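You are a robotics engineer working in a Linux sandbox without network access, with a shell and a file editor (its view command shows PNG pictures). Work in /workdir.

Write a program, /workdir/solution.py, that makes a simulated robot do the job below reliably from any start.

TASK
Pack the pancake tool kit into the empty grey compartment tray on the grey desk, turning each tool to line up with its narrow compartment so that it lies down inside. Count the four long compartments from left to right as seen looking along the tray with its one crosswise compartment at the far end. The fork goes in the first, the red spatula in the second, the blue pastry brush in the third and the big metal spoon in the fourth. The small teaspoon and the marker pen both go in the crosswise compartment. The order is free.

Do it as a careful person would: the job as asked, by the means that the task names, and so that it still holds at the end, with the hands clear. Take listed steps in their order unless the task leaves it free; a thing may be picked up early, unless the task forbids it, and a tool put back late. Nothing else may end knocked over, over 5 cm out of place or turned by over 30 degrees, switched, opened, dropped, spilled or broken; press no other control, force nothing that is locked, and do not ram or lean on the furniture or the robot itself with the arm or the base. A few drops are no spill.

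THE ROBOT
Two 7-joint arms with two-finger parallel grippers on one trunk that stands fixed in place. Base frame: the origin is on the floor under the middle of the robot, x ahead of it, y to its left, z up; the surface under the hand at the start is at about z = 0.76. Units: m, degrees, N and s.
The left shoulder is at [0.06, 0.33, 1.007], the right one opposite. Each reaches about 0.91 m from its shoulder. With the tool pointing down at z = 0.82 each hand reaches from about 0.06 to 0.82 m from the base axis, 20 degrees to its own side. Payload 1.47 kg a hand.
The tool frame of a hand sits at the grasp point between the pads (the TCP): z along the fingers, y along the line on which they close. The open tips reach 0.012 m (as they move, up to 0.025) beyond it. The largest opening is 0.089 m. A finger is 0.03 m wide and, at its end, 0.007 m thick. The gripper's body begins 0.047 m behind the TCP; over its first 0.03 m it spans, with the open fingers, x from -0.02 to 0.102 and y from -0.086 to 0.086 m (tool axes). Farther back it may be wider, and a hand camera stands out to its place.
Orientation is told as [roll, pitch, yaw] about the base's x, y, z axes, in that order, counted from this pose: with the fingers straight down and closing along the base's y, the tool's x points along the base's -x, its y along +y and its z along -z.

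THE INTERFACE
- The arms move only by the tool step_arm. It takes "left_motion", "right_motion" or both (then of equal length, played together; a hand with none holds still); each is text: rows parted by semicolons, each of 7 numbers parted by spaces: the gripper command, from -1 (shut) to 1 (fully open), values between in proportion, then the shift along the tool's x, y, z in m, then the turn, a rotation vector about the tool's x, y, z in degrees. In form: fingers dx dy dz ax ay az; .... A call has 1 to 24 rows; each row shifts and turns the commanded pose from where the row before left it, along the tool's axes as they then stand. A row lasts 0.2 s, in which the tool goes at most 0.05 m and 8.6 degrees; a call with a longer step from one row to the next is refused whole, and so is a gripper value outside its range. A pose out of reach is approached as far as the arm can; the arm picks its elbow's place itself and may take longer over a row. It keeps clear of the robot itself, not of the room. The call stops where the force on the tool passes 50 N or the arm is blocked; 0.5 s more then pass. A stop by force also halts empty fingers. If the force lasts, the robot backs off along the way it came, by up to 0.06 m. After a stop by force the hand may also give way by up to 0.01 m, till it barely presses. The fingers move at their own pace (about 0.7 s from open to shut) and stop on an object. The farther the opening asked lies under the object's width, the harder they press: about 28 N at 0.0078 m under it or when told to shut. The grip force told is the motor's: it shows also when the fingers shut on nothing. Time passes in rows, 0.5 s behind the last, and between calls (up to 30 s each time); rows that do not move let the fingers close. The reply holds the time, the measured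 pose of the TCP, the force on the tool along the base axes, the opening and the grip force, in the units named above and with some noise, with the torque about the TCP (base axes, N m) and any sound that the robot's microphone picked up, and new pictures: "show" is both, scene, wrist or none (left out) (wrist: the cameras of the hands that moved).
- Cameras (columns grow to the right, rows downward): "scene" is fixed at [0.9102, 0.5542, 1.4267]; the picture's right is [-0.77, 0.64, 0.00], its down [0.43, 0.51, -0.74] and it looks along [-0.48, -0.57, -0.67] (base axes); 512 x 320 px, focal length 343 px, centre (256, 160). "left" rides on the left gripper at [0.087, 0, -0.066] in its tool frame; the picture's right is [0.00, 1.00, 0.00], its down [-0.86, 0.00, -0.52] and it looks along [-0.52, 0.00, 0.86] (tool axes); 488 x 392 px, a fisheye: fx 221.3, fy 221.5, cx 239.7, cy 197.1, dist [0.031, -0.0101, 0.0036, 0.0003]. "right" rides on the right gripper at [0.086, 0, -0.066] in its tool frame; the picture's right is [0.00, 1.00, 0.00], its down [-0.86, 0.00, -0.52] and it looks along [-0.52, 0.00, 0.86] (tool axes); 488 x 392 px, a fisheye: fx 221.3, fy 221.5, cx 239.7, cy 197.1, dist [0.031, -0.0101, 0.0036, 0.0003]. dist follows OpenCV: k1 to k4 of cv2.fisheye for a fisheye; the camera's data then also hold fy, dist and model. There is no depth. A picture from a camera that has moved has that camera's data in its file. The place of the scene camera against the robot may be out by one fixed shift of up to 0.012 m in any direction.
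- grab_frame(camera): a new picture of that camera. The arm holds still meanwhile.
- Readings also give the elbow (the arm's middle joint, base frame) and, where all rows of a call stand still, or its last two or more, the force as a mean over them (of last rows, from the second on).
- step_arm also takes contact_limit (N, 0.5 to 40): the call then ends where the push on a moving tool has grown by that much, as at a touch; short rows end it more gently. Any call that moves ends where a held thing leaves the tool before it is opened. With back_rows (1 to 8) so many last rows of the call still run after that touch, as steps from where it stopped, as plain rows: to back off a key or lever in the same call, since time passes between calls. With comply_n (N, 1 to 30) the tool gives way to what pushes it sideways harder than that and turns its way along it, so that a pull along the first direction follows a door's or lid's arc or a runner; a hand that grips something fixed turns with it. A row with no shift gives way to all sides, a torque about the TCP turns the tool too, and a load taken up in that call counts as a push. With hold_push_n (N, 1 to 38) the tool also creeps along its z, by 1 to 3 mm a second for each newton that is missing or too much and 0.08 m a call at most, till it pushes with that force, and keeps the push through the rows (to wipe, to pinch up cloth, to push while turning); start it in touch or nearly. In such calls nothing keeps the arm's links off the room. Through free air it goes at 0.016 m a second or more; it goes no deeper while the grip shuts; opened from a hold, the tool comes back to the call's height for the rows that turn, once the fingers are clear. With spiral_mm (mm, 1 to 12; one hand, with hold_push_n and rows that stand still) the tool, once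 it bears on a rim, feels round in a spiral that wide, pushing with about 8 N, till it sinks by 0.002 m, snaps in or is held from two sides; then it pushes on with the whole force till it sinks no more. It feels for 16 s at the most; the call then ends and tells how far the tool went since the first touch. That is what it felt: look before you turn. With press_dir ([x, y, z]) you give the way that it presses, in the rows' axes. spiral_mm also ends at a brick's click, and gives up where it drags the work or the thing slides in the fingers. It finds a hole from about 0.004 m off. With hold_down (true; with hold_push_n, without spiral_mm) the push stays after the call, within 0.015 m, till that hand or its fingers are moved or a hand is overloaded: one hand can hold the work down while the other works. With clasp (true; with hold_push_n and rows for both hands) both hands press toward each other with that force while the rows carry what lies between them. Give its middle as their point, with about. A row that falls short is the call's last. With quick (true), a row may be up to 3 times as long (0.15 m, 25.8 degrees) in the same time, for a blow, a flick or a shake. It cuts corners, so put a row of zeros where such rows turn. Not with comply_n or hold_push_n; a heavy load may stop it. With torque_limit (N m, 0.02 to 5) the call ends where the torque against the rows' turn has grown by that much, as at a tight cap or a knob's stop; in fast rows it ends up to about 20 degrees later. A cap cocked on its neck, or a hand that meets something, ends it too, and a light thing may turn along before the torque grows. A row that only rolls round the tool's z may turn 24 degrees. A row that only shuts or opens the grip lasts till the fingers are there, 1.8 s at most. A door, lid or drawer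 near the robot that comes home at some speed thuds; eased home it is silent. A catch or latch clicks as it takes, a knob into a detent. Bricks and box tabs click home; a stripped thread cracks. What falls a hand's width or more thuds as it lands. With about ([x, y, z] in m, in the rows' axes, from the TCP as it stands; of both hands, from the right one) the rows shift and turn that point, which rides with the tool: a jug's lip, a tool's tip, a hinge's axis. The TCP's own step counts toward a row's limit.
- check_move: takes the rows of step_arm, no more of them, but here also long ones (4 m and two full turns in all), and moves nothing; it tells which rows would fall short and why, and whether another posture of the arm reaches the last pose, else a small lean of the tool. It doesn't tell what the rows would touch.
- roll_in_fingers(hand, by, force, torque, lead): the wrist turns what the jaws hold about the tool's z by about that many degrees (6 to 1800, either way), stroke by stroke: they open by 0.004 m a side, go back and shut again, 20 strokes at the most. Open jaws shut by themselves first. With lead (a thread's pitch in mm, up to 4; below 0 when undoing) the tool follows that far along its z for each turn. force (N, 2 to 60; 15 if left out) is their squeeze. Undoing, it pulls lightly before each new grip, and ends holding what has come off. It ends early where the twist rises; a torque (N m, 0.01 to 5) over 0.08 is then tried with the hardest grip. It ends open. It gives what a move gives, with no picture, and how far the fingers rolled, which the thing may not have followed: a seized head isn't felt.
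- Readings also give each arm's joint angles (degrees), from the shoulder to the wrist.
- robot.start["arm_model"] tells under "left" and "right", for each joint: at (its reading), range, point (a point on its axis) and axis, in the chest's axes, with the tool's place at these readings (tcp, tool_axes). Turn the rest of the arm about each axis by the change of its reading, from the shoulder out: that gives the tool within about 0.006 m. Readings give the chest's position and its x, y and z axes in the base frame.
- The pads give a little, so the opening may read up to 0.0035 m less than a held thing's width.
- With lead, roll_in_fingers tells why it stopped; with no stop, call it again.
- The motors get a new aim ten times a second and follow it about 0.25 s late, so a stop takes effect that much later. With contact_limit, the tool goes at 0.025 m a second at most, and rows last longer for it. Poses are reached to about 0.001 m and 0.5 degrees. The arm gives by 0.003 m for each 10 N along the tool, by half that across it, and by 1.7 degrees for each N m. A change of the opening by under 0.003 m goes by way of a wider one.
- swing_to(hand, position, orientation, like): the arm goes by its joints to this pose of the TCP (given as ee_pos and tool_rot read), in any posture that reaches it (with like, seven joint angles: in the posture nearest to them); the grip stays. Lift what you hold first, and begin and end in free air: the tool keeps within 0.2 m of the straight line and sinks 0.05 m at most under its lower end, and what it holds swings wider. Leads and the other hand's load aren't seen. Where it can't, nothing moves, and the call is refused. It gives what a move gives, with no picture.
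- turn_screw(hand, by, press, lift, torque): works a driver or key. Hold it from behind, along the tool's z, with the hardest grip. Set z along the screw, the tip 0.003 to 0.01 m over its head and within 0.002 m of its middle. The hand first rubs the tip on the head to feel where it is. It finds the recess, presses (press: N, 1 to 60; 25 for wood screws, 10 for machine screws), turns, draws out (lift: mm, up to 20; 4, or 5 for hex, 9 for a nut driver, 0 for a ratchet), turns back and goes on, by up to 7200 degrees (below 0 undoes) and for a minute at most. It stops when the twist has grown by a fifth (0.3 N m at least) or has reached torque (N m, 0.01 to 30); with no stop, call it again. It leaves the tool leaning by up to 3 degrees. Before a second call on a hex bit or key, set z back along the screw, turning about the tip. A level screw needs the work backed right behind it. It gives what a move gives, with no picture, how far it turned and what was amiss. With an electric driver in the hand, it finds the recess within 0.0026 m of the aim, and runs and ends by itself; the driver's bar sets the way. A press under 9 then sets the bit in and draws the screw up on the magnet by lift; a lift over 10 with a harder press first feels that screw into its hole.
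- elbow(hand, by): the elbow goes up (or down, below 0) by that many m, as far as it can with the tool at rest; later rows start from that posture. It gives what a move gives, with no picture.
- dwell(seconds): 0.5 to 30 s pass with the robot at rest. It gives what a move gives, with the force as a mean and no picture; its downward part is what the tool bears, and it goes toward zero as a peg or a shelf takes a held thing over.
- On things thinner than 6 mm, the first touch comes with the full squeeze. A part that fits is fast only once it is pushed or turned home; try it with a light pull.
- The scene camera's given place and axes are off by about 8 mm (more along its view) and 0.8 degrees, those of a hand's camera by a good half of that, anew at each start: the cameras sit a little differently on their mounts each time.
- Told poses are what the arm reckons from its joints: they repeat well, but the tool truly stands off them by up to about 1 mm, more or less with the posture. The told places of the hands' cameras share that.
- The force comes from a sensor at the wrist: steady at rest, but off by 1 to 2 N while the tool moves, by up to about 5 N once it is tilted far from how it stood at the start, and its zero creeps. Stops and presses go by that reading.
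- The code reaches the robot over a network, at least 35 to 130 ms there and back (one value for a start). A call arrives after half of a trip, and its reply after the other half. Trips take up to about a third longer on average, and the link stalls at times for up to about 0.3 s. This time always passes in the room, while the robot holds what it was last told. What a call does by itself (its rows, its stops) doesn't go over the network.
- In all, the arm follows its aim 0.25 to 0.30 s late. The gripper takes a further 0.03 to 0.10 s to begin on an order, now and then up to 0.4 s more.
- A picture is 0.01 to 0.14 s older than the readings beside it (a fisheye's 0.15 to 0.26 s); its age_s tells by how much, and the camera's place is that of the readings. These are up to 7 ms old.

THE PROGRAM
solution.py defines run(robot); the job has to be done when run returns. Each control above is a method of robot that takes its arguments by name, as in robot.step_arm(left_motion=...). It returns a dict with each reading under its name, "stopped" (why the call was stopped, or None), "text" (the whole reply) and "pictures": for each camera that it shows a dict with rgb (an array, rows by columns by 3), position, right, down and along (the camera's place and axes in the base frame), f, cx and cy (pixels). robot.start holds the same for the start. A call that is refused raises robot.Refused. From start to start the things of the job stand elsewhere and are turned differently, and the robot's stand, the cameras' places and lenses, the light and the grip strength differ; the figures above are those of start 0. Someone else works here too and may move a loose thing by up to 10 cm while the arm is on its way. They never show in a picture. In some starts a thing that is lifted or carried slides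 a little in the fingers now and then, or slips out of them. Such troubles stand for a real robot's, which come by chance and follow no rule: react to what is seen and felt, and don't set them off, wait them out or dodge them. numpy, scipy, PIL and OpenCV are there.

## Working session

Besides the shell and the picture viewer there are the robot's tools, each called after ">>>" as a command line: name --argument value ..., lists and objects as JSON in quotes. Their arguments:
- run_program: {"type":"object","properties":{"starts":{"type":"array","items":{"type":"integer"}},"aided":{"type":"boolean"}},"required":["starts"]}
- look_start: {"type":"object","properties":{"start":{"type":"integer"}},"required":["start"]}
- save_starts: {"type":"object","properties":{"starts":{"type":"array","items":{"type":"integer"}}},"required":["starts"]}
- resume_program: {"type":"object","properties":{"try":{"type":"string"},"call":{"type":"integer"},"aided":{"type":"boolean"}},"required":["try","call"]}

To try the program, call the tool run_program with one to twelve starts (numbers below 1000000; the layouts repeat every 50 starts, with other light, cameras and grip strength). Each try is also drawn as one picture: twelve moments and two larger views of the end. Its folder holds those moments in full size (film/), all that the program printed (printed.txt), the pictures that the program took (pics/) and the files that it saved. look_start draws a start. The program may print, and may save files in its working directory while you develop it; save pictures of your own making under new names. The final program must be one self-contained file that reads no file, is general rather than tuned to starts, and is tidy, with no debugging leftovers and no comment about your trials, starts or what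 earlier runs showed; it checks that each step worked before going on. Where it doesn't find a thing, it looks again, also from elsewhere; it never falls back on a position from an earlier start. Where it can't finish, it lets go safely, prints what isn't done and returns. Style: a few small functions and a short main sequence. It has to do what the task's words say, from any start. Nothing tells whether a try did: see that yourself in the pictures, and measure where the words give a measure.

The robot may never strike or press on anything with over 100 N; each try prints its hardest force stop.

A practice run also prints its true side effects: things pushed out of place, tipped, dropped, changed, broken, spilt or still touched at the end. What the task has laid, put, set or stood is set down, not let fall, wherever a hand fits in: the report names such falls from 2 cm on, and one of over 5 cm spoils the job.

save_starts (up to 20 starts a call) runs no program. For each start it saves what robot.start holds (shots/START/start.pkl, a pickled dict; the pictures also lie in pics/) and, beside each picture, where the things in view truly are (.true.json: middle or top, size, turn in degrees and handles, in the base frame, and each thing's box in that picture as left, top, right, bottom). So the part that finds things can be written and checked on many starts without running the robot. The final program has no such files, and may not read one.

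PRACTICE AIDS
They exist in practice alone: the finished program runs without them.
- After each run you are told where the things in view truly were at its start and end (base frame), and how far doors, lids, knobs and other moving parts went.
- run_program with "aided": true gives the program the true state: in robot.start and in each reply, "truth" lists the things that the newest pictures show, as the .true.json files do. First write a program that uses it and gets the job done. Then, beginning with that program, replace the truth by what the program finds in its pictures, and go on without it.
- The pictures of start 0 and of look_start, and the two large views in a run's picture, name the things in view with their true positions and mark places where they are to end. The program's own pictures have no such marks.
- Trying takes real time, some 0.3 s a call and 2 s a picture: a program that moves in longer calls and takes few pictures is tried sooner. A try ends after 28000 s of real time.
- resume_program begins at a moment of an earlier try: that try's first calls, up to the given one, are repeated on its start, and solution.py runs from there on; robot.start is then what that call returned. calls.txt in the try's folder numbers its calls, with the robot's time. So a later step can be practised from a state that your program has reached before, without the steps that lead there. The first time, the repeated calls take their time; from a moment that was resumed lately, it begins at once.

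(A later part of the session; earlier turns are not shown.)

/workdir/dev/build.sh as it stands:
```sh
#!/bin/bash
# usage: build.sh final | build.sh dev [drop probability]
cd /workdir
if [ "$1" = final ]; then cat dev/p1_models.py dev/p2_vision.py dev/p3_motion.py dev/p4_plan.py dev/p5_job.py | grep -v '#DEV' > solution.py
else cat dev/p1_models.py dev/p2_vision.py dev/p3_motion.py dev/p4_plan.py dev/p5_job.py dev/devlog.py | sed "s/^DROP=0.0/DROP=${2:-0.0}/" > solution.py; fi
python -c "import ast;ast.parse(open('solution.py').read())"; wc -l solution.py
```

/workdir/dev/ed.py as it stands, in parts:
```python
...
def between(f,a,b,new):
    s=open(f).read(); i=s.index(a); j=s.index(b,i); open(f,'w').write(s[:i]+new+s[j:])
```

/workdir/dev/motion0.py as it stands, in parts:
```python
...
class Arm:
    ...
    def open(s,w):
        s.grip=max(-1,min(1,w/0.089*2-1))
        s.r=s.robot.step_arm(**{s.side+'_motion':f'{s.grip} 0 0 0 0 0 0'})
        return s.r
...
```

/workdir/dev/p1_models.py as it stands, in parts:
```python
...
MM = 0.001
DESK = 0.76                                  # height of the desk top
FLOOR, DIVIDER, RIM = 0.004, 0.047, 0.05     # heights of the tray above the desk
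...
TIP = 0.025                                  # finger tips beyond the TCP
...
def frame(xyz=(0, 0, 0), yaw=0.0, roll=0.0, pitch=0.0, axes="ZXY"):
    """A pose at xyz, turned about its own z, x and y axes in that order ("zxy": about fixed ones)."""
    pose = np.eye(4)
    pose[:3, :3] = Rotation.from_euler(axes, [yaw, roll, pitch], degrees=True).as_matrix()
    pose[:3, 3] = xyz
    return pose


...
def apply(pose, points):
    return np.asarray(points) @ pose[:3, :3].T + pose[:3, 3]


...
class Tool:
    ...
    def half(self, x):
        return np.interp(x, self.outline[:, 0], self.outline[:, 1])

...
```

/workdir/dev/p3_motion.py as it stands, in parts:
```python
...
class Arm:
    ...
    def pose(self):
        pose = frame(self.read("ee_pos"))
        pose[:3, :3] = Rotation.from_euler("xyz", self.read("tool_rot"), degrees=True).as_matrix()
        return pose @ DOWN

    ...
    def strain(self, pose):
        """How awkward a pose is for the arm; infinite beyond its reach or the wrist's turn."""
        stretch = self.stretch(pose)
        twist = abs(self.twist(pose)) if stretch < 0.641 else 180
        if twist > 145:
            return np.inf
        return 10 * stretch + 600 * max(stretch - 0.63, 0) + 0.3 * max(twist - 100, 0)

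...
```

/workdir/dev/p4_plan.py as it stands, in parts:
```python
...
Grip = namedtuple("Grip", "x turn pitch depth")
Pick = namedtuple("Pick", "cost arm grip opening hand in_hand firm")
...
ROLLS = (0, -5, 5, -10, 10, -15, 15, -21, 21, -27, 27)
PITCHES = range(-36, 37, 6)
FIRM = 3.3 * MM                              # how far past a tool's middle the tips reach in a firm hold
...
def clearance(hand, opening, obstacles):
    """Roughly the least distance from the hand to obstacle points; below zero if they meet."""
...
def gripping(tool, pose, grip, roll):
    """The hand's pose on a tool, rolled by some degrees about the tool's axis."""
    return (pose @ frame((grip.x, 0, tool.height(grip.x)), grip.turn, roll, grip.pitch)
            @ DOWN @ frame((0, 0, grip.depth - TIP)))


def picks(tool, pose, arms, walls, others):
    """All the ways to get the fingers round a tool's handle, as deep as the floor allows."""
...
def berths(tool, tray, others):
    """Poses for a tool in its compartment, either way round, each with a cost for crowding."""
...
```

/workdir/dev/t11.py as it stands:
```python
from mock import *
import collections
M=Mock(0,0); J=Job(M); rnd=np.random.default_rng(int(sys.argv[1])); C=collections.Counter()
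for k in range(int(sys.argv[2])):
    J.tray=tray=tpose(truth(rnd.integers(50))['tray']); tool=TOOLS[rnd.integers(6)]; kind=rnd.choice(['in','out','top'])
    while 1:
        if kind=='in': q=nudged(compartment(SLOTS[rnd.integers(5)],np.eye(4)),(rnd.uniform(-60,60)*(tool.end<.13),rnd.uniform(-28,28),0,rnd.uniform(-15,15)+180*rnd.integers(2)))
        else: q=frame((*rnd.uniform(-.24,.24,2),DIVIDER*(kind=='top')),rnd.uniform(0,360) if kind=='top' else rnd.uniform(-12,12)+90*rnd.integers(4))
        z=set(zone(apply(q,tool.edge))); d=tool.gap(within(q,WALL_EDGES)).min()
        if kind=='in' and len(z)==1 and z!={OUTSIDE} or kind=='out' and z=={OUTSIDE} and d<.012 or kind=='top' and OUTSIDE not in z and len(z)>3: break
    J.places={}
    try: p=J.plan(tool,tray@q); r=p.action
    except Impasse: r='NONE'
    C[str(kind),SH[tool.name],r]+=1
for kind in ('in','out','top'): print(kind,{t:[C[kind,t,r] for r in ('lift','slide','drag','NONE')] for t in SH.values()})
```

```bash
cd /workdir/dev; cat ed.py; cat t3.py; cat off.py; cat show.py; ls ../runs | tail -30
```

```text
def sub(f,a,b):
    s=open(f).read(); assert s.count(a)>=1,(f,a); open(f,'w').write(s.replace(a,b))
def between(f,a,b,new):
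    s=open(f).read(); i=s.index(a); j=s.index(b,i); open(f,'w').write(s[:i]+new+s[j:])
from off import *
cv2.setNumThreads(1)
for spec in sys.argv[1:]:
    name,pat=spec.split(':'); R=Run(name)
    for tag,g in R.groups(pat):
        V=R.views(g); t=time.time(); tr=fit_tray(V,R.tray_at(g[-1]),(4,2),False); F=find_tools(V,R.tray_at(g[-1]),{})
        print(name[4:],g[0],tag[:11],err(tr,R.D[g[-1]][4]['cutlery tray'])[[0,1,3]] if tr is not None else fit_tray.last,report(F,R.D[g[-1]][4]),f'{time.time()-t:.0f}s',flush=True)
import sys,time,re; sys.path.insert(0,'/workdir/dev')
from common import *
exec(open('/workdir/dev/p1_models.py').read()+open('/workdir/dev/p2_vision.py').read())
np.set_printoptions(precision=1,suppress=True,linewidth=190)
KEY={'red spatula':'silicone spatula','pastry brush':'pastry brush','fork':'fork','big spoon':'spoon','teaspoon':'teaspoon','marker pen':'marker pen'}
SH={'red spatula':'spat','pastry brush':'brush','fork':'fork','big spoon':'spoon','teaspoon':'tea','marker pen':'pen'}
BY={KEY[t.name]:t for t in TOOLS}
class FakeArm:
    def __init__(s,side): s.side=side; s.mount=np.zeros(6); s.load=[]
    def set(s,r): s.reply=r; return s
    def read(s,k): return s.reply[s.side+'_'+k]
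    @property
    def pose(s):
        p=frame(s.read('ee_pos')); p[:3,:3]=Rotation.from_euler('xyz',s.read('tool_rot'),degrees=True).as_matrix(); return p@DOWN
def tpose(t): return frame((*t['centre'][:2],t['foot_top_z'][0]),t['yaw'])
def err(p,t):
    if p is None: return None
    return np.r_[within(tpose(t),p[:3,3])*1000,(bearing(p[:3,0])-t['yaw']+180)%360-180]
def good(p,t):
    e=err(p,t); return abs(e[0])<15 and abs(e[1])<8 and abs(e[3])<10
def report(found,T):
    found={t:s.pose for t,s in found.items()}
    o=''
    for tool in TOOLS:
        k=KEY[tool.name]
        G=[g for g in find_tools.last if g[2] is tool]
        a=max([g[0] for g in G if good(g[1],T[k])],default=0);b=max([g[0] for g in G if not good(g[1],T[k])],default=0)
        e=err(found.get(tool),T[k])
        if e is None and a<.15: continue
        o+=f" {SH[tool.name]} {100*a:.0f}/{100*b:.0f} "+('-' if e is None else ' '.join(f'{round(v)}' for v in e)+(f' p{np.degrees(np.arcsin(found[tool][2,0])):.0f}' if abs(found[tool][2,0])>1e-6 else '')+(' BAD' if not good(found[tool],T[k]) else ''))+' |'
    return o
class Run:
    def __init__(s,name):
        s.D=pickle.load(open(f'/workdir/runs/{name}/log.pkl','rb')); s.A={k:FakeArm(k) for k in ('left','right')}; s.name=name
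        for k in s.A:
            ids=[i for i,d in enumerate(s.D) if d[0]==k and d[3].startswith('survey')][:4]
            s.tray=find_tray(s.views(ids)); s.t0=tpose(s.D[ids[0]][4]['cutlery tray'])
    def views(s,ids): return [View(s.D[i][2],s.A[s.D[i][0]].set(s.D[i][1])) for i in ids]
    def tray_at(s,i): return tpose(s.D[i][4]['cutlery tray'])@np.linalg.inv(s.t0)@s.tray
    def groups(s,pat):
        for (side,tag),g in itertools.groupby(range(len(s.D)),lambda i:((s.D[i][0],s.D[i][6] if len(s.D[i])>6 else 0),s.D[i][3])):
            g=list(g)
            if re.search(pat,f'#{g[0]} {tag}'): yield tag,g
def draw(view,items,scale=2):
    im=view.picture['rgb'][:300,:,::-1]; im=np.clip(im*(125/np.median(im[20:200,100:390])),0,255).astype(np.uint8)
    im=cv2.resize(im,None,fx=scale,fy=scale,interpolation=cv2.INTER_CUBIC)
    for tool,pose,col in items:
        for side in view.pixels(apply(pose,tool.sides(np.linspace(-tool.end,tool.end,70)))):
            for p in side: cv2.circle(im,tuple(int(v) for v in np.round((p+.5)*scale-.5)),1 if scale>2 else 0,col,-1)
    return im
def tile(ims,n,f='/tmp/m0.png'):
    while len(ims)%n: ims.append(ims[0]*0)
    cv2.imwrite(f,np.vstack([np.hstack(ims[i:i+n]) for i in range(0,len(ims),n)]))
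import sys,pickle,cv2,numpy as np,re
ims=[]
for spec in sys.argv[1:]:
    run,pat=spec.split(':')
    D=pickle.load(open(f'/workdir/runs/{run}/log.pkl','rb'))
    for i,d in enumerate(D):
        if re.search(pat,f'#{i} {d[3]}'):
            im=d[2]['rgb'][:300,:,::-1]; im=np.clip(im*(125/np.median(im[20:200,100:390])),0,255).astype(np.uint8).copy(); cv2.putText(im,f'{run[4:]} #{i} {d[3]}',(5,292),0,.5,(0,255,255)); ims.append(im)
n=4 if len(ims)>6 else 3
while len(ims)%n: ims.append(ims[0]*0)
cv2.imwrite('/tmp/m0.png',np.vstack([np.hstack(ims[i:i+n]) for i in range(0,len(ims),n)]))
008_start1
008_start2
008_start6
009_start2
010_start2
010_start20
010_start31
010_start35
010_start38
010_start44
010_start5
010_start9
011_start10
011_start11
011_start12
011_start13
011_start14
011_start22
011_start46
011_start8
012_start10
012_start11
012_start12
012_start13
012_start14
012_start22
012_start46
012_start8
013_start6
014_start46
```

```bash
cd /workdir/dev; cat > /tmp/e1.py <<'EOF'
import sys; sys.path.insert(0,'/workdir/dev')
from ed import *
between('p4_plan.py','def picks(','def berths(','''def picks(tool, pose, arms, walls, others):
    """All the ways to get the fingers round a tool's handle; the deeper and roomier, the cheaper."""
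    floor = min(pose[2, 3], DESK + FLOOR) + 1 * MM
    for (rank, x), turn, pitch, roll in itertools.product(enumerate(tool.grips), (180, 0), PITCHES, ROLLS):
        level = gripping(tool, pose, Grip(x, turn, pitch, 0), roll)
        lean, height = abs(level[2, :3]), apply(level, (0, 0, TIP))[2] - floor
        for play in (8 * MM, 5 * MM, 3 * MM):
            opening = 2 * (tool.half([x - 0.015, x + 0.015]).max() + play)
            deepest = min((height - lean[:2] @ (0.015, opening / 2 + 0.007)) / lean[2], 0.012)
            for depth in sorted({deepest, min(deepest, 5.5 * MM)}):
                overlap = depth + 0.009 * abs(np.sin(np.radians(pitch)))
                hand = level @ frame((0, 0, depth))
                room = clearance(hand, opening, walls) if overlap > -1.5 * MM else 0
                if room < 1 * MM:
                    continue
                risks = (8 * MM - play, 5 * MM - room, 5 * MM - clearance(hand, opening, others),
                         5 * MM - overlap, deepest - depth)
                cost = (3 * rank + 4 * (turn == 0) + 0.5 * abs(pitch) + 1.5 * abs(roll)
                        + np.maximum(risks, 0) @ (3000, 4000, 4000, 3000, 2000))
                yield from (Pick(cost + arm.strain(hand), arm, Grip(x, turn, pitch, depth), opening, hand,
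                                 in_hand=np.linalg.inv(hand) @ pose, firm=overlap > FIRM)
                            for arm in arms if arm.strain(hand) < np.inf)


''')
EOF
python /tmp/e1.py; export OMP_NUM_THREADS=1; (time python t11.py 1 90) 2>&1 | tail -8 &
python t3.py '012_start46:^#(90|94) ' '012_start11:^#(10|12|38) ' '012_start13:^#39 ' '012_start10:^#49 ' '012_start22:^#32 '; wait
```

```text
start46 90 close silic [ 0.1  1.3 -0.3]  fork 36/29 5 1 0 -1 | spat 72/13 -1 0 26 0 p-10 | brush 55/35 -1 0 0 0 | 10s
start46 94 close marke [-0.3 -0.2 -0.3]  fork 41/36 4 -1 0 0 | spat 56/47 -12 -1 31 -1 p-9 | brush 67/50 - | pen 44/32 1 1 6 -1 | 9s
start11 10 close fork [ 0.2 -0.5 -0.1]  fork 42/22 3 0 36 0 p19 | tea 32/27 4 1 0 0 | 7s
start11 12 close fork [ 0.4 -0.5 -0.1]  fork 0/23 -51 209 2 56 BAD | tea 38/28 2 1 0 5 | spoon 34/30 2 2 0 4 | 6s
start11 38 close teasp [-0.5 -0.5 -0.1]  tea 26/15 0 -2 4 2 | spat 56/9 0 0 0 -2 | brush 70/51 -1 0 0 0 | 13s
start13 39 close silic [-0.6 -0.2 -0.5]  spoon 31/28 1 -3 1 4 | spat 38/39 16 2 14 1 p-1 BAD | brush 56/21 -2 0 0 0 | pen 19/23 - | 18s
start10 49 close pastr [ 0.6  1.4 -0.1]  fork 26/33 -6 -8 0 10 BAD | tea 0/26 31 122 9 118 p18 BAD | spat 60/48 1 2 4 -2 p-3 | brush 46/42 4 0 24 1 p8 | 11s
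in {'spat': [4, 0, 0, 0], 'brush': [5, 2, 0, 0], 'fork': [3, 0, 0, 0], 'spoon': [5, 0, 0, 0], 'tea': [5, 0, 0, 0], 'pen': [0, 0, 0, 0]}
out {'spat': [4, 1, 0, 0], 'brush': [2, 1, 0, 0], 'fork': [4, 1, 0, 0], 'spoon': [6, 0, 0, 0], 'tea': [4, 0, 0, 0], 'pen': [7, 1, 0, 0]}
top {'spat': [7, 0, 0, 0], 'brush': [4, 0, 0, 0], 'fork': [4, 0, 0, 0], 'spoon': [10, 0, 0, 0], 'tea': [8, 0, 0, 0], 'pen': [2, 0, 0, 0]}

real	1m52.875s
user	1m50.341s
sys	0m0.109s
start22 32 close pastr [-0.6 -0.3 -0. ]  fork 0/27 10 -208 0 -4 BAD | spat 54/26 1 -1 0 0 | brush 66/5 0 -1 26 0 p-14 | 14s
```

```bash
cd /workdir/dev; export OMP_NUM_THREADS=1; (python mock.py 0 35 2>&1 | tail -8) & (python mock.py 38 9 2>&1 | tail -8); wait; ./build.sh dev 0.3
```

```text
fork: it slipped out of the fingers
38 127 6 0.6318
red spatula: held thing left
9 128 6 0.6455
0 115 6 0.6454
pastry brush: it slipped out of the fingers
35 156 6 0.6394
1107 solution.py
```

>>> run_program --starts '[15,16,18,21,23,24,26,27]' --aided true

```text
start 15: the program ran to its end; ended at 637 s after 187 calls; force stops 0; side effects: none; picture: runs/015_start15/film.png
truly, at the start (base frame, m): fork middle [0.225, -0.162, 0.771], turned -84.0 degrees; cutlery top [0.378, 0.017, 0.764], turned 0.0 degrees; silicone spatula middle [0.328, 0.344, 0.766], turned -11.0 degrees; cutlery top [0.446, 0.017, 0.764], turned 0.0 degrees; pastry brush middle [0.35, 0.26, 0.766], turned 0.0 degrees; cutlery top [0.514, 0.017, 0.764], turned 0.0 degrees; spoon middle [0.76, -0.099, 0.769], turned 111.0 degrees; cutlery top [0.582, 0.017, 0.764], turned 0.0 degrees; teaspoon middle [0.384, -0.247, 0.767], turned 97.0 degrees; cutlery top [0.48, 0.188, 0.764], turned 0.0 degrees; marker pen middle [0.787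, 0.192, 0.769], turned -86.0 degrees; cutlery tray middle [0.48, 0.05, 0.785], turned 0.0 degrees; bottle cap middle [0.648, 0.665, 1.075], turned 20.0 degrees; monitor middle [0.837, 0.474, 0.985], turned -29.0 degrees; water bottle middle [0.648, 0.665, 0.92], turned 20.0 degrees
truly, at the end (base frame, m): fork middle [0.377, 0.022, 0.775], turned -90.0 degrees; cutlery top [0.378, 0.018, 0.764], turned 0.0 degrees; silicone spatula middle [0.447, 0.02, 0.77], turned -90.0 degrees; cutlery top [0.446, 0.018, 0.764], turned 0.0 degrees; pastry brush middle [0.513, 0.02, 0.77], turned -90.0 degrees; cutlery top [0.514, 0.018, 0.764], turned 0.0 degrees; spoon middle [0.581, 0.017, 0.773], turned 90.0 degrees; cutlery top [0.582, 0.018, 0.764], turned 0.0 degrees; teaspoon middle [0.536, 0.195, 0.771], turned -4.0 degrees; cutlery top [0.48, 0.189, 0.764], turned 0.0 degrees; marker pen middle [0.425, 0.186, 0.773], turned -5.0 degrees
RESULT OK

start 16: the program ran to its end; ended at 831 s after 233 calls; force stops 0; side effects: none; picture: runs/015_start16/film.png
truly, at the start (base frame, m): fork middle [0.367, -0.029, 0.771], turned -95.0 degrees; cutlery top [0.669, -0.039, 0.764], turned 84.0 degrees; silicone spatula middle [0.45, 0.35, 0.766], turned 0.0 degrees; cutlery top [0.675, 0.029, 0.764], turned 84.0 degrees; pastry brush middle [0.298, 0.157, 0.766], turned 84.0 degrees; cutlery top [0.682, 0.097, 0.764], turned 84.0 degrees; spoon middle [0.64, -0.262, 0.769], turned 176.0 degrees; cutlery top [0.689, 0.164, 0.764], turned 84.0 degrees; teaspoon middle [0.368, -0.241, 0.767], turned 176.0 degrees; cutlery top [0.509, 0.08, 0.764], turned 84.0 degrees; marker pen middle [0.663, 0.259, 0.769], turned -175.0 degrees; cutlery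 tray middle [0.646, 0.066, 0.785], turned 84.0 degrees
truly, at the end (base frame, m): fork middle [0.672, -0.039, 0.775], turned -6.0 degrees; cutlery top [0.669, -0.039, 0.764], turned 84.0 degrees; silicone spatula middle [0.676, 0.031, 0.77], turned -6.0 degrees; cutlery top [0.676, 0.029, 0.764], turned 84.0 degrees; pastry brush middle [0.685, 0.097, 0.77], turned 175.0 degrees; cutlery top [0.682, 0.097, 0.764], turned 84.0 degrees; spoon middle [0.673, 0.167, 0.773], turned 173.0 degrees; cutlery top [0.689, 0.164, 0.764], turned 84.0 degrees; teaspoon middle [0.511, 0.029, 0.771], turned -101.0 degrees; cutlery top [0.509, 0.08, 0.764], turned 84.0 degrees; marker pen middle [0.516, 0.13, 0.773], turned 79.0 degrees
fork: the fingers did not close on its handle
RESULT OK

start 18: the program ran to its end; ended at 817 s after 251 calls; force stops 0; side effects: none; picture: runs/015_start18/film.png
truly, at the start (base frame, m): fork middle [0.256, -0.085, 0.771], turned -58.0 degrees; cutlery top [0.378, 0.017, 0.764], turned 0.0 degrees; silicone spatula middle [0.4, 0.35, 0.766], turned 0.0 degrees; cutlery top [0.446, 0.017, 0.764], turned 0.0 degrees; pastry brush middle [0.352, 0.283, 0.766], turned -3.0 degrees; cutlery top [0.514, 0.017, 0.764], turned 0.0 degrees; spoon middle [0.679, 0.046, 0.769], turned 92.0 degrees; cutlery top [0.582, 0.017, 0.764], turned 0.0 degrees; teaspoon middle [0.265, -0.247, 0.767], turned 35.0 degrees; cutlery top [0.48, 0.188, 0.764], turned 0.0 degrees; marker pen middle [0.58, 0.34, 0.769], turned -97.0 degrees; cutlery tray middle [0.48, 0.05, 0.785], turned 0.0 degrees
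truly, at the end (base frame, m): fork middle [0.378, 0.001, 0.775], turned -89.0 degrees; cutlery top [0.38, 0.016, 0.764], turned 0.0 degrees; silicone spatula middle [0.445, 0.017, 0.77], turned -90.0 degrees; cutlery top [0.448, 0.017, 0.764], turned 0.0 degrees; pastry brush middle [0.515, 0.018, 0.77], turned -90.0 degrees; cutlery top [0.516, 0.017, 0.764], turned 0.0 degrees; spoon middle [0.583, 0.016, 0.773], turned 88.0 degrees; cutlery top [0.584, 0.017, 0.764], turned 0.0 degrees; teaspoon middle [0.534, 0.194, 0.771], turned -5.0 degrees; cutlery top [0.481, 0.188, 0.764], turned 0.0 degrees; marker pen middle [0.427, 0.186, 0.773], turned -5.0 degrees
fork: DEV DROP 0.57
big spoon: DEV DROP 0.27
marker pen: DEV DROP 0.10
RESULT OK

start 21: the program ran to its end; ended at 1072 s after 289 calls; force stops 0; side effects: none; picture: runs/015_start21/film.png
truly, at the start (base frame, m): fork middle [0.269, -0.084, 0.771], turned 76.0 degrees; cutlery top [0.378, 0.017, 0.764], turned 0.0 degrees; silicone spatula middle [0.4, 0.35, 0.766], turned 0.0 degrees; cutlery top [0.446, 0.017, 0.764], turned 0.0 degrees; pastry brush middle [0.35, 0.26, 0.766], turned 0.0 degrees; cutlery top [0.514, 0.017, 0.764], turned 0.0 degrees; spoon middle [0.773, -0.019, 0.769], turned -4.0 degrees; cutlery top [0.582, 0.017, 0.764], turned 0.0 degrees; teaspoon middle [0.551, -0.249, 0.767], turned 0.0 degrees; cutlery top [0.48, 0.188, 0.764], turned 0.0 degrees; marker pen middle [0.665, 0.213, 0.769], turned -83.0 degrees; cutlery tray middle [0.48, 0.05, 0.785], turned 0.0 degrees
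truly, at the end (base frame, m): fork middle [0.38, 0.013, 0.775], turned 90.0 degrees; cutlery top [0.38, 0.016, 0.764], turned 0.0 degrees; silicone spatula middle [0.449, 0.015, 0.77], turned -90.0 degrees; cutlery top [0.448, 0.016, 0.764], turned 0.0 degrees; pastry brush middle [0.516, 0.014, 0.77], turned -90.0 degrees; cutlery top [0.516, 0.015, 0.764], turned 0.0 degrees; spoon middle [0.585, 0.013, 0.773], turned 90.0 degrees; cutlery top [0.584, 0.015, 0.764], turned 0.0 degrees; teaspoon middle [0.536, 0.193, 0.771], turned -5.0 degrees; cutlery top [0.483, 0.186, 0.764], turned 0.0 degrees; marker pen middle [0.431, 0.185, 0.773], turned -5.0 degrees
pastry brush: DEV DROP 0.57
pastry brush: the fingers did not close on its handle
pastry brush: the fingers did not close on its handle
pastry brush: the fingers did not close on its handle
marker pen: the pastry brush is in its way
pastry brush: the fingers did not close on its handle
RESULT OK

start 23: the program ran to its end; ended at 896 s after 271 calls; force stops 0; side effects: none; picture: runs/015_start23/film.png
truly, at the start (base frame, m): fork middle [0.319, -0.149, 0.771], turned 79.0 degrees; cutlery top [0.428, -0.033, 0.764], turned 0.0 degrees; silicone spatula middle [0.45, 0.3, 0.766], turned 0.0 degrees; cutlery top [0.496, -0.033, 0.764], turned 0.0 degrees; pastry brush middle [0.305, 0.15, 0.766], turned 80.0 degrees; cutlery top [0.564, -0.033, 0.764], turned 0.0 degrees; spoon middle [0.747, -0.254, 0.769], turned 10.0 degrees; cutlery top [0.632, -0.033, 0.764], turned 0.0 degrees; teaspoon middle [0.514, -0.311, 0.767], turned 146.0 degrees; cutlery top [0.53, 0.138, 0.764], turned 0.0 degrees; marker pen middle [0.744, 0.031, 0.769], turned -129.0 degrees; cutlery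 tray middle [0.53, 0.0, 0.785], turned 0.0 degrees
truly, at the end (base frame, m): fork middle [0.427, -0.069, 0.775], turned 90.0 degrees; cutlery top [0.428, -0.034, 0.764], turned 0.0 degrees; silicone spatula middle [0.495, -0.033, 0.77], turned -90.0 degrees; cutlery top [0.496, -0.034, 0.764], turned 0.0 degrees; pastry brush middle [0.565, -0.025, 0.77], turned 90.0 degrees; cutlery top [0.564, -0.034, 0.764], turned 0.0 degrees; spoon middle [0.63, -0.03, 0.773], turned 94.0 degrees; cutlery top [0.632, -0.034, 0.764], turned 0.0 degrees; teaspoon middle [0.477, 0.131, 0.771], turned 175.0 degrees; cutlery top [0.53, 0.137, 0.764], turned 0.0 degrees; marker pen middle [0.598, 0.137, 0.774], turned -20.0 degrees; bottle cap middle [0.698, 0.615, 1.075], turned 20.0 degrees; water bottle middle [0.698, 0.615, 0.92], turned 20.0 degrees
fork: DEV DROP 0.65
fork: it slipped out of the fingers
teaspoon: stopped in row 8 (right hand): the held thing left the tool; the commanded pose is now the measured one
teaspoon: DEV DROP 0.86
big spoon: the fingers did not close on its handle
pastry brush: stopped in row 7 (right hand): the held thing left the tool; the commanded pose is now the measured one
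marker pen: DEV DROP 0.70
RESULT OK

start 24: the program ran to its end; ended at 2784 s after 723 calls; force stops 0; side effects: none; picture: runs/015_start24/film.png
truly, at the start (base frame, m): fork middle [0.569, -0.344, 0.771], turned -158.0 degrees; cutlery top [0.412, 0.031, 0.764], turned -92.0 degrees; silicone spatula middle [0.45, 0.25, 0.766], turned 0.0 degrees; cutlery top [0.41, -0.037, 0.764], turned -92.0 degrees; pastry brush middle [0.4, 0.16, 0.766], turned 0.0 degrees; cutlery top [0.407, -0.105, 0.764], turned -92.0 degrees; spoon middle [0.839, -0.347, 0.769], turned 141.0 degrees; cutlery top [0.404, -0.172, 0.764], turned -92.0 degrees; teaspoon middle [0.335, -0.353, 0.767], turned -4.0 degrees; cutlery top [0.579, -0.078, 0.764], turned -92.0 degrees; marker pen middle [0.765, 0.091, 0.769], turned -133.0 degrees; cutlery tray middle [0.441, -0.072, 0.785], turned -92.0 degrees
truly, at the end (base frame, m): fork middle [0.42, 0.037, 0.775], turned 178.0 degrees; cutlery top [0.419, 0.036, 0.764], turned -93.0 degrees; silicone spatula middle [0.414, -0.032, 0.771], turned -4.0 degrees; cutlery top [0.416, -0.031, 0.764], turned -93.0 degrees; pastry brush middle [0.41, -0.018, 0.776], turned -7.0 degrees; cutlery top [0.412, -0.099, 0.764], turned -93.0 degrees; spoon middle [0.409, -0.165, 0.773], turned 175.0 degrees; cutlery top [0.409, -0.167, 0.764], turned -93.0 degrees; teaspoon middle [0.582, -0.099, 0.771], turned 64.0 degrees; cutlery top [0.585, -0.074, 0.764], turned -93.0 degrees; marker pen middle [0.582, -0.02, 0.772], turned -98.0 degrees
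fork: DEV DROP 0.26
teaspoon: DEV DROP 0.85
big spoon: the fingers did not close on its handle
big spoon: DEV DROP 0.17
big spoon: DEV DROP 0.27
big spoon: DEV DROP 0.80
red spatula: DEV DROP 0.26
red spatula: DEV DROP 0.88
pastry brush: DEV DROP 0.66
pastry brush: the fingers met something on the way down
pastry brush: the fingers did not close on its handle
marker pen: DEV DROP 0.83
marker pen: stopped in row 12 (left hand): the held thing left the tool; the commanded pose is now the measured one
pastry brush: the fingers met something on the way down
Not done: the pastry brush is not packed (it was not seen to lie in its compartment).
RESULT FAIL ['pastry brush']

start 26: the program ran to its end; ended at 1016 s after 299 calls; force stops 0; side effects: none; picture: runs/015_start26/film.png
truly, at the start (base frame, m): fork middle [0.246, -0.124, 0.771], turned 102.0 degrees; cutlery top [0.446, 0.066, 0.764], turned -80.0 degrees; silicone spatula middle [0.394, 0.282, 0.766], turned -4.0 degrees; cutlery top [0.457, -0.001, 0.764], turned -80.0 degrees; pastry brush middle [0.35, 0.21, 0.766], turned 0.0 degrees; cutlery top [0.468, -0.068, 0.764], turned -80.0 degrees; spoon middle [0.78, -0.114, 0.769], turned 113.0 degrees; cutlery top [0.479, -0.135, 0.764], turned -80.0 degrees; teaspoon middle [0.292, -0.297, 0.767], turned -161.0 degrees; cutlery top [0.631, -0.006, 0.764], turned -80.0 degrees; marker pen middle [0.744, 0.066, 0.769], turned 68.0 degrees; cutlery tray middle [0.495, -0.029, 0.785], turned -80.0 degrees
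truly, at the end (base frame, m): fork middle [0.446, 0.068, 0.775], turned 12.0 degrees; cutlery top [0.445, 0.065, 0.764], turned -80.0 degrees; silicone spatula middle [0.458, 0.001, 0.77], turned 10.0 degrees; cutlery top [0.457, -0.002, 0.764], turned -80.0 degrees; pastry brush middle [0.47, -0.067, 0.77], turned 10.0 degrees; cutlery top [0.468, -0.069, 0.764], turned -80.0 degrees; spoon middle [0.479, -0.136, 0.773], turned 11.0 degrees; cutlery top [0.48, -0.136, 0.764], turned -80.0 degrees; teaspoon middle [0.647, -0.051, 0.771], turned -86.0 degrees; cutlery top [0.631, -0.007, 0.764], turned -80.0 degrees; marker pen middle [0.604, 0.026, 0.774], turned -80.0 degrees; water bottle middle [0.648, 0.615, 0.92], turned 20.0 degrees
fork: DEV DROP 0.34
fork: DEV DROP 0.41
fork: DEV DROP 0.52
marker pen: DEV DROP 0.74
RESULT OK

start 27: the program ran to its end; ended at 1095 s after 319 calls; force stops 0; side effects: none; picture: runs/015_start27/film.png
truly, at the start (base frame, m): fork middle [0.25, -0.231, 0.771], turned 52.0 degrees; cutlery top [0.378, -0.033, 0.764], turned 0.0 degrees; silicone spatula middle [0.421, 0.303, 0.766], turned 169.0 degrees; cutlery top [0.446, -0.033, 0.764], turned 0.0 degrees; pastry brush middle [0.35, 0.21, 0.766], turned 0.0 degrees; cutlery top [0.514, -0.033, 0.764], turned 0.0 degrees; spoon middle [0.748, -0.201, 0.769], turned -160.0 degrees; cutlery top [0.582, -0.033, 0.764], turned 0.0 degrees; teaspoon middle [0.517, -0.263, 0.767], turned -51.0 degrees; cutlery top [0.48, 0.138, 0.764], turned 0.0 degrees; marker pen middle [0.746, 0.1, 0.769], turned -24.0 degrees; cutlery tray middle [0.48, 0.0, 0.785], turned 0.0 degrees
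truly, at the end (base frame, m): fork middle [0.377, -0.031, 0.766], turned 90.0 degrees; cutlery top [0.378, -0.033, 0.764], turned 0.0 degrees; silicone spatula middle [0.447, -0.034, 0.77], turned 90.0 degrees; cutlery top [0.446, -0.033, 0.764], turned 0.0 degrees; pastry brush middle [0.514, -0.033, 0.77], turned -90.0 degrees; cutlery top [0.514, -0.033, 0.764], turned 0.0 degrees; spoon middle [0.583, -0.03, 0.773], turned -90.0 degrees; cutlery top [0.582, -0.033, 0.764], turned 0.0 degrees; teaspoon middle [0.51, 0.149, 0.771], turned -6.0 degrees; cutlery top [0.48, 0.138, 0.764], turned 0.0 degrees; marker pen middle [0.546, 0.118, 0.774], turned 0.0 degrees; bottle cap middle [0.648, 0.615, 1.075], turned 20.0 degrees; water bottle middle [0.648, 0.615, 0.92], turned 20.0 degrees
fork: DEV DROP 0.71
teaspoon: DEV DROP 0.13
teaspoon: the fingers did not close on its handle
teaspoon: it slipped out of the fingers
red spatula: DEV DROP 0.73
red spatula: stopped in row 7 (right hand): the held thing left the tool; the commanded pose is now the measured one
marker pen: DEV DROP 0.55
RESULT OK
```

```bash
cd /workdir/runs; grep -n -i "brush" 015_start24/dev.txt | grep -v "survey\|sweep" | cut -c1-230 | head -70
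```

```text
50: 480.5 inspect #44 pastry brush l err -2 1 0 yaw -0.2 [0.65] [] 
51: 480.5 plan pastry brush left cost 8 x -0.012 depth 6.0 open 33 pick 180 0 0 place 177 0 0 
53: 512.8 inspect #46 pastry brush l err -1 1 15 yaw -0.5 slope 3 tilt 167 z [0.763, 0.794] [0.53] [('red', 0.28)] 
54: 512.8 plan pastry brush right cost 82 x -0.012 depth 5.5 open 23 pick 173 10 -4 place 177 0 0 
55: 539.4    MOVED grasp pastry brush fork [0.414, 0.03, 0.775] 178.0 -> [0.416, 0.032, 0.775] 178.0
56: 539.4    MOVED grasp pastry brush silicone spatula [0.408, -0.038, 0.77] -4.0 -> [0.41, -0.036, 0.77] -4.0
57: 539.4    MOVED grasp pastry brush pastry brush [0.403, -0.028, 0.779] -6.0 -> [0.405, -0.026, 0.779] -7.0
58: 539.4    MOVED grasp pastry brush spoon [0.403, -0.171, 0.773] 175.0 -> [0.405, -0.169, 0.773] 175.0
59: 539.4    MOVED grasp pastry brush cutlery tray [0.441, -0.073, 0.785] -93.0 -> [0.443, -0.071, 0.785] -93.0
60: 539.4    STOP grasp pastry brush stopped in row 11 (right hand): the force on the tool changed by as much as was asked; the
62: 545.6 inspect #48 pastry brush r err 1 -1 14 yaw 0.7 slope 2 tilt 167 z [0.763, 0.794] [0.59] [('red', 0.33)] 
63: 545.6 plan pastry brush right cost 91 x -0.012 depth 5.5 open 23 pick 173 15 -4 place 177 0 0 
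64: 571.5    STOP grasp pastry brush stopped in row 14 (right hand): the force on the tool changed by as much as was asked; the
65: 572.7    MOVED grasp pastry brush pastry brush [0.405, -0.024, 0.779] -7.0 -> [0.406, -0.02, 0.777] -8.0
67: 579.9 inspect #50 pastry brush r err 1 0 17 yaw -0.3 slope 4 tilt 167 z [0.758, 0.795] [0.55] [('red', 0.37)] 
68: 579.9 plan pastry brush right cost -16 x -0.012 depth 0.0 open 0 pick 172 -0 -4 place 172 -0 -4 DRAG -3 -20
69: 610.8 inspect #52 pastry brush r err 1 0 17 yaw 0.1 slope 7 tilt 167 z [0.758, 0.795] [0.53] [('red', 0.43)] 
70: 610.8 plan pastry brush right cost -16 x -0.012 depth 0.0 open 0 pick 172 -1 -7 place 172 -1 -7 DRAG -3 -20
71: 633.4    STOP hover pastry brush stopped in row 15 (right hand): the force on the tool changed by as much as was asked; the
89: 904.8    MOVED grasp marker pen pastry brush [0.406, -0.02, 0.777] -8.0 -> [0.41, -0.02, 0.777] -7.0
118:1352.3 inspect #122 pastry brush r err 0 1 16 yaw -0.8 slope 5 tilt 168 z [0.758, 0.795] [0.55] [('red', 0.43)] 
119:1352.3 plan pastry brush right cost -20 x -0.012 depth 0.0 open 0 pick 172 -0 -5 place 172 -0 -5 DRAG -3 -20
120:1382.7 inspect #124 pastry brush r err -0 0 17 yaw -0.2 slope 4 tilt 167 z [0.758, 0.795] [0.55] [('red', 0.33)] 
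121:1382.7 plan pastry brush right cost -21 x -0.012 depth 0.0 open 0 pick 173 -0 -4 place 173 -0 -4 DRAG -3 -20
122:1413.3 inspect #126 pastry brush r err 0 0 19 yaw -0.2 slope 4 tilt 167 z [0.758, 0.795] [0.54] [('red', 0.39)] 
123:1413.3 plan pastry brush right cost -21 x -0.012 depth 0.0 open 0 pick 173 -0 -4 place 173 -0 -4 DRAG -3 -20
124:1444.2 inspect #128 pastry brush r err -0 0 17 yaw -0.3 slope 3 tilt 167 z [0.758, 0.795] [0.55] [('red', 0.39)] 
125:1444.2 plan pastry brush right cost -21 x -0.012 depth 0.0 open 0 pick 173 -1 -3 place 173 -1 -3 DRAG -3 -20
126:1470.4 inspect #130 pastry brush r err 0 0 20 yaw 0.1 slope 5 tilt 167 z [0.758, 0.795] [0.56] [('red', 0.43)] 
127:1470.4 plan pastry brush right cost -22 x -0.012 depth 0.0 open 0 pick 173 -0 -5 place 173 -0 -5 DRAG -2 -20
144:1902.5 inspect #167 pastry brush r err 1 1 19 yaw -0.0 slope 5 tilt 167 z [0.758, 0.795] [0.55] [('red', 0.43)] 
145:1902.5 plan pastry brush right cost -21 x -0.012 depth 0.0 open 0 pick 173 -1 -5 place 173 -1 -5 DRAG -2 -20
146:1932.9 inspect #169 pastry brush r err -0 0 16 yaw -0.3 slope 4 tilt 167 z [0.758, 0.795] [0.55] [('red', 0.39)] 
147:1932.9 plan pastry brush right cost -22 x -0.012 depth 0.0 open 0 pick 173 -0 -4 place 173 -0 -4 DRAG -3 -20
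148:1966.5 inspect #171 pastry brush r err 0 0 17 yaw -0.4 slope 4 tilt 168 z [0.758, 0.795] [0.54] [('red', 0.42)] 
149:1966.5 plan pastry brush right cost -21 x -0.012 depth 0.0 open 0 pick 173 -0 -4 place 173 -0 -4 DRAG -3 -20
150:1996.1 inspect #173 pastry brush r err 0 0 17 yaw -0.4 slope 5 tilt 168 z [0.758, 0.795] [0.54] [('red', 0.4)] 
151:1996.1 plan pastry brush right cost -21 x -0.012 depth 0.0 open 0 pick 173 -0 -5 place 173 -0 -5 DRAG -3 -20
152:2024.3 inspect #175 pastry brush r err -0 -0 18 yaw -0.9 slope 4 tilt 167 z [0.758, 0.795] [0.55] [('red', 0.38)] 
153:2024.3 plan pastry brush right cost -21 x -0.012 depth 0.0 open 0 pick 173 -2 -4 place 173 -2 -4 DRAG -2 -20
164:2254.0 inspect #195 pastry brush r err 0 -0 18 yaw -0.8 slope 4 tilt 167 z [0.758, 0.795] [0.55] [('red', 0.38)] 
165:2254.0 plan pastry brush right cost -22 x -0.012 depth 0.0 open 0 pick 173 -1 -4 place 173 -1 -4 DRAG -2 -20
166:2287.8 inspect #197 pastry brush r err -0 -0 17 yaw -1.0 slope 4 tilt 167 z [0.758, 0.795] [0.53] [('red', 0.41)] 
167:2287.8 plan pastry brush right cost 120 x -0.012 depth 5.5 open 23 pick 175 21 -0 place 177 0 6 
168:2312.2    MOVED grasp pastry brush fork [0.42, 0.034, 0.775] 178.0 -> [0.42, 0.037, 0.775] 178.0
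169:2312.2    MOVED grasp pastry brush silicone spatula [0.414, -0.035, 0.771] -3.0 -> [0.414, -0.032, 0.771] -4.0
170:2312.2    MOVED grasp pastry brush pastry brush [0.41, -0.02, 0.776] -6.0 -> [0.41, -0.017, 0.776] -7.0
171:2312.2    STOP grasp pastry brush stopped in row 12 (right hand): the force on the tool changed by as much as was asked; the
173:2318.6 inspect #199 pastry brush r err 0 -1 17 yaw -0.2 slope 4 tilt 167 z [0.758, 0.795] [0.51] [('red', 0.39)] 
174:2318.6 plan pastry brush right cost -18 x -0.012 depth 0.0 open 0 pick 173 -0 -4 place 173 -0 -4 DRAG -2 -20
175:2351.1 inspect #201 pastry brush r err 0 -1 18 yaw 0.1 slope 4 tilt 167 z [0.758, 0.795] [0.51] [('red', 0.37)] 
176:2351.1 plan pastry brush right cost -18 x -0.012 depth 0.0 open 0 pick 173 -0 -4 place 173 -0 -4 DRAG -2 -20
177:2380.7 inspect #203 pastry brush r err 0 -0 19 yaw 0.2 slope 5 tilt 167 z [0.758, 0.795] [0.5] [('red', 0.37)] 
178:2380.7 plan pastry brush right cost -17 x -0.012 depth 0.0 open 0 pick 173 -1 -5 place 173 -1 -5 DRAG -2 -20
187:2607.1 inspect #223 pastry brush r err 0 -0 19 yaw 0.5 slope 5 tilt 167 z [0.758, 0.795] [0.55] [('red', 0.42)] 
188:2607.1 plan pastry brush right cost -23 x -0.012 depth 0.0 open 0 pick 174 -0 -4 place 174 -0 -4 DRAG -2 -20
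189:2639.5 inspect #225 pastry brush r err 0 -0 17 yaw 0.2 slope 4 tilt 167 z [0.758, 0.795] [0.56] [('mar', 0.33)] 
190:2639.5 plan pastry brush right cost -22 x -0.012 depth 0.0 open 0 pick 173 -0 -4 place 173 -0 -4 DRAG -2 -20
191:2671.7 inspect #227 pastry brush r err 0 -0 17 yaw 0.1 slope 4 tilt 167 z [0.758, 0.795] [0.56] [('red', 0.4)] 
192:2671.7 plan pastry brush right cost -21 x -0.012 depth 0.0 open 0 pick 173 -1 -4 place 173 -1 -4 DRAG -2 -20
193:2703.3 inspect #229 pastry brush r err 0 -0 17 yaw -0.0 slope 5 tilt 167 z [0.758, 0.795] [0.53] [('red', 0.43)] 
194:2703.3 plan pastry brush right cost -22 x -0.012 depth 0.0 open 0 pick 173 -0 -5 place 173 -0 -5 DRAG -2 -20
195:2734.0 inspect #231 pastry brush r err 0 0 17 yaw -0.1 slope 4 tilt 167 z [0.758, 0.795] [0.53] [('red', 0.39)] 
196:2734.0 plan pastry brush right cost -21 x -0.012 depth 0.0 open 0 pick 173 -0 -4 place 173 -0 -4 DRAG -2 -20
198:2784.1 RESULT FAIL ['pastry brush']
```

```bash
cd /workdir/runs; for s in 16 23 24 27; do echo == $s; grep -B4 -A1 "did not close" 015_start$s/dev.txt | grep -v "survey\|sweep\|swing" | cut -c1-230 | head -9; done; echo == 21; grep -i "brush" 015_start21/dev.txt | grep -v "survey\|sweep" | cut -c1-230 | head -30
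```

```text
== 16
 125.2    MOVED grasp fork fork [0.384, 0.061, 0.771] -94.0 -> [0.382, 0.058, 0.806] -92.0
 125.2    STOP grasp fork stopped in row 15 (left hand): the force on the tool changed by as much as was asked; the 
 126.2    MOVED grasp fork fork [0.382, 0.058, 0.806] -92.0 -> [0.384, 0.059, 0.805] -96.0
 127.3    MOVED grasp fork fork [0.384, 0.059, 0.805] -96.0 -> [0.386, 0.056, 0.806] -93.0
 127.3  SETBACK grasp Setback('the fingers did not close on its handle')
 129.3    MOVED  fork [0.386, 0.056, 0.806] -93.0 -> [0.388, 0.072, 0.771] -94.0
== 23
 361.5 plan big spoon right cost 13 x 0.005 depth 11.3 open 24 pick -170 0 0 place -90 0 0 
 371.2    MOVED hover teaspoon spoon [0.747, -0.254, 0.769] 10.0 -> [0.689, -0.243, 0.769] 9.0
 374.6    STOP grasp spoon stopped in row 14 (right hand): the force on the tool changed by as much as was asked; the
 375.8    MOVED grasp spoon spoon [0.689, -0.243, 0.769] 7.0 -> [0.688, -0.249, 0.77] 12.0
 376.8  SETBACK grasp Setback('the fingers did not close on its handle')
 383.6 UNSURE #39 big spoon r err -1 -1 6 yaw -0.9 slope 0 tilt 17 z [0.754, 0.784] [0.35] [('for', 0.31)] 
== 24
 216.3 inspect #19 teaspoon r err -0 -1 3 yaw 0.9 slope 0 tilt 13 z [0.761, 0.782] [0.34] [('big', 0.25)] PACKED
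 232.6 inspect #21 big spoon r err 0 1 0 yaw -0.2 [0.41] [('tea', 0.31)] 
 232.6 plan big spoon right cost 24 x 0.005 depth 5.7 open 24 pick 143 -15 -19 place 178 -1 -24 
 244.1    MOVED grasp spoon spoon [0.839, -0.347, 0.769] 141.0 -> [0.877, -0.304, 0.769] 143.0
 246.3  SETBACK grasp Setback('the fingers did not close on its handle')
 252.9 UNSURE #23 big spoon r err 2 1 6 yaw -1.9 slope 0 tilt 17 z [0.754, 0.784] [0.35] [('tea', 0.27)] 
--
 545.6 inspect #48 pastry brush r err 1 -1 14 yaw 0.7 slope 2 tilt 167 z [0.763, 0.794] [0.59] [('red', 0.33)] 
 545.6 plan pastry brush right cost 91 x -0.012 depth 5.5 open 23 pick 173 15 -4 place 177 0 0 
== 27
 268.2 UNSURE #28 teaspoon r err -1 0 3 yaw 0.4 slope 0 tilt 13 z [0.757, 0.778] [0.42] [('for', 0.21)] 
 277.1 inspect #30 teaspoon r err -1 0 3 yaw 0.6 slope 0 tilt 13 z [0.757, 0.778] [0.37] [('for', 0.24)] 
 277.1 plan teaspoon right cost 10 x 0.0 depth 8.3 open 23 pick 129 0 0 place 175 0 0 
 289.3    MOVED grasp teaspoon teaspoon [0.498, -0.232, 0.767] -52.0 -> [0.571, -0.283, 0.767] -52.0
 291.5  SETBACK grasp Setback('the fingers did not close on its handle')
 298.0 UNSURE #32 teaspoon r None [] [('tea', 0.34)] 
== 21
 309.5 inspect #28 pastry brush l err -1 1 0 yaw 0.2 [0.7] [] 
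 309.5 plan pastry brush left cost 13 x -0.042 depth 6.0 open 31 pick -180 0 0 place 90 0 0 
 322.3    STOP grasp pastry brush stopped in row 15 (left hand): the force on the tool changed by as much as was asked; the 
 335.5 UNSURE #30 pastry brush l err -1 1 4 yaw 0.7 [0.57] [('red', 0.11)] 
 351.7 inspect #32 pastry brush l err -1 1 4 yaw 0.6 [0.58] [('red', 0.11)] 
 351.7 plan pastry brush left cost 23 x -0.012 depth 5.5 open 33 pick 128 -0 -0 place 90 0 0 
 379.5 inspect #34 pastry brush l err -1 1 5 yaw 0.7 [0.57] [] 
 379.5 plan pastry brush left cost 22 x -0.012 depth 5.5 open 33 pick 128 0 0 place 90 0 0 
 399.8    MOVED grasp pastry brush pastry brush [0.452, 0.111, 0.812] -53.0 -> [0.451, 0.109, 0.816] -53.0
 399.8    MOVED grasp pastry brush teaspoon [0.534, 0.195, 0.771] -5.0 -> [0.536, 0.193, 0.771] -5.0
 401.6    MOVED grasp pastry brush pastry brush [0.451, 0.109, 0.816] -53.0 -> [0.452, 0.109, 0.812] -55.0
 407.3 inspect #36 pastry brush l err -0 0 4 yaw -0.1 [0.57] [('red', 0.09)] 
 407.3 plan pastry brush left cost -17 x -0.06 depth 0.0 open 0 pick 125 -0 -0 place 125 -0 -0 DRAG -16 -11
 440.8 inspect #38 pastry brush l err -1 0 4 yaw -0.1 [0.58] [('red', 0.08)] 
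 440.8 plan pastry brush left cost 22 x -0.012 depth 5.5 open 33 pick 125 0 0 place 90 0 0 
 475.4  SETBACK plan Impasse('the pastry brush is in its way')
 675.5 inspect #58 pastry brush l err -1 1 5 yaw 0.5 [0.57] [] 
 675.5 plan pastry brush left cost 22 x -0.012 depth 5.5 open 33 pick 125 -0 -0 place 90 0 0 
 699.3    STOP grasp pastry brush stopped in row 1 (left hand): the held thing left the tool; the commanded pose is now the 
 706.5 inspect #60 pastry brush l err -1 0 2 yaw -0.5 slope -2 tilt 1 z [0.806, 0.818] [0.58] [('red', 0.08)] 
 706.5 plan pastry brush left cost -15 x -0.06 depth 0.0 open 0 pick 122 2 1 place 122 2 1 DRAG -17 -11
 732.5 inspect #62 pastry brush l err -1 0 4 yaw -0.3 [0.57] [('red', 0.09)] 
 732.5 plan pastry brush left cost 24 x -0.012 depth 5.5 open 33 pick 123 -0 0 place 90 0 0 
 761.8    STOP hover pastry brush stopped in row 22 (left hand): the force on the tool changed by as much as was asked; the 
 769.0 inspect #65 pastry brush l err -1 0 0 yaw 0.3 [0.68] [('red', 0.15)] PACKED
1032.0 inspect #88 pastry brush l err -1 0 0 yaw 0.3 [0.66] [('red', 0.14)] PACKED
```

```bash
cd /workdir/runs; grep -i "fork" 015_start27/dev.txt | grep -v "survey\|sweep" | cut -c1-200 | head -12; grep -i "pen " 015_start27/dev.txt | grep -v "survey\|sweep" | cut -c1-200 | tail -4; cd ../dev; python - <<'EOF'
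import pickle
for r in ('27','24'):
    D=pickle.load(open(f'/workdir/runs/015_start{r}/log.pkl','rb')); print([(i,d[3]) for i,d in enumerate(D)][-12:]); print(D[-1][4]['fork'])
EOF
python show.py '015_start24:^#(46|47|50|51|231|232) '
```

```text
 108.3 UNSURE #8 fork r err 112 158 0 yaw 41.7 BAD [0.25] [('tea', 0.08)] 
 117.4 UNSURE #10 fork r None [] [('for', 0.39)] 
 160.2 inspect #17 fork r err 0 1 0 yaw 0.1 [0.34] [('big', 0.12)] 
 160.2 plan fork right cost 5 x -0.01 depth 8.0 open 24 pick -128 0 0 place -90 0 0 
 185.0 UNSURE #19 fork r err 3 0 34 yaw 1.0 slope -19 tilt 170 z [0.764, 0.82] [0.33] [('tea', 0.19)] 
 196.4 inspect #21 fork r err -3 1 25 yaw 0.4 slope -21 tilt 170 z [0.764, 0.82] [0.35] [('tea', 0.22)] 
 196.4 plan fork right cost 20 x -0.01 depth 12.0 open 24 pick -75 -21 -5 place -90 0 0 
 223.1    STOP hover fork stopped in row 22 (right hand): the force on the tool changed by as much as was asked; the
 230.6 inspect #24 fork r err 5 0 18 yaw 1.0 slope 0 tilt 175 z [0.746, 0.786] [0.29] [('tea', 0.2)] PACKED
 971.0 inspect #94 fork r err 3 1 18 yaw -0.3 slope 0 tilt 175 z [0.746, 0.786] [0.31] [('big', 0.15)] PACKED
 817.3    MOVED hover marker pen teaspoon [0.511, 0.15, 0.771] -15.0 -> [0.51, 0.149, 0.771] -6.0
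 824.4 UNSURE #82 marker pen l err 1 1 4 yaw -0.6 slope 0 tilt 54 z [0.76, 0.788] [0.54] [] PACKED
 840.9 inspect #84 marker pen l err 1 1 4 yaw -0.6 slope 0 tilt 54 z [0.76, 0.788] [0.53] [] PACKED
1075.3 inspect #104 marker pen l err 1 1 4 yaw -0.6 slope 0 tilt 54 z [0.76, 0.788] [0.56] [] PACKED
[(94, 'close fork'), (95, 'close fork'), (96, 'close teaspoon'), (97, 'close teaspoon'), (98, 'close spoon'), (99, 'close spoon'), (100, 'close silicone spatula'), (101, 'close silicone spatula'), (102, 'close pastry brush'), (103, 'close pastry brush'), (104, 'close marker pen'), (105, 'close marker pen')]
{'name': 'fork', 'centre': [0.377, -0.031, 0.766], 'size': [0.195, 0.025, 0.022], 'yaw': 90.0, 'tilt': 175, 'foot_top_z': [0.746, 0.786], 'handles': [[0.377, -0.059, 0.767]]}
[(223, 'close pastry brush'), (224, 'close pastry brush'), (225, 'close pastry brush'), (226, 'close pastry brush'), (227, 'close pastry brush'), (228, 'close pastry brush'), (229, 'close pastry brush'), (230, 'close pastry brush'), (231, 'close pastry brush'), (232, 'close pastry brush'), (233, 'close marker pen'), (234, 'close marker pen')]
{'name': 'fork', 'centre': [0.42, 0.037, 0.775], 'size': [0.195, 0.025, 0.022], 'yaw': 178.0, 'tilt': 0, 'foot_top_z': [0.764, 0.786], 'handles': [[0.447, 0.036, 0.771]]}
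```

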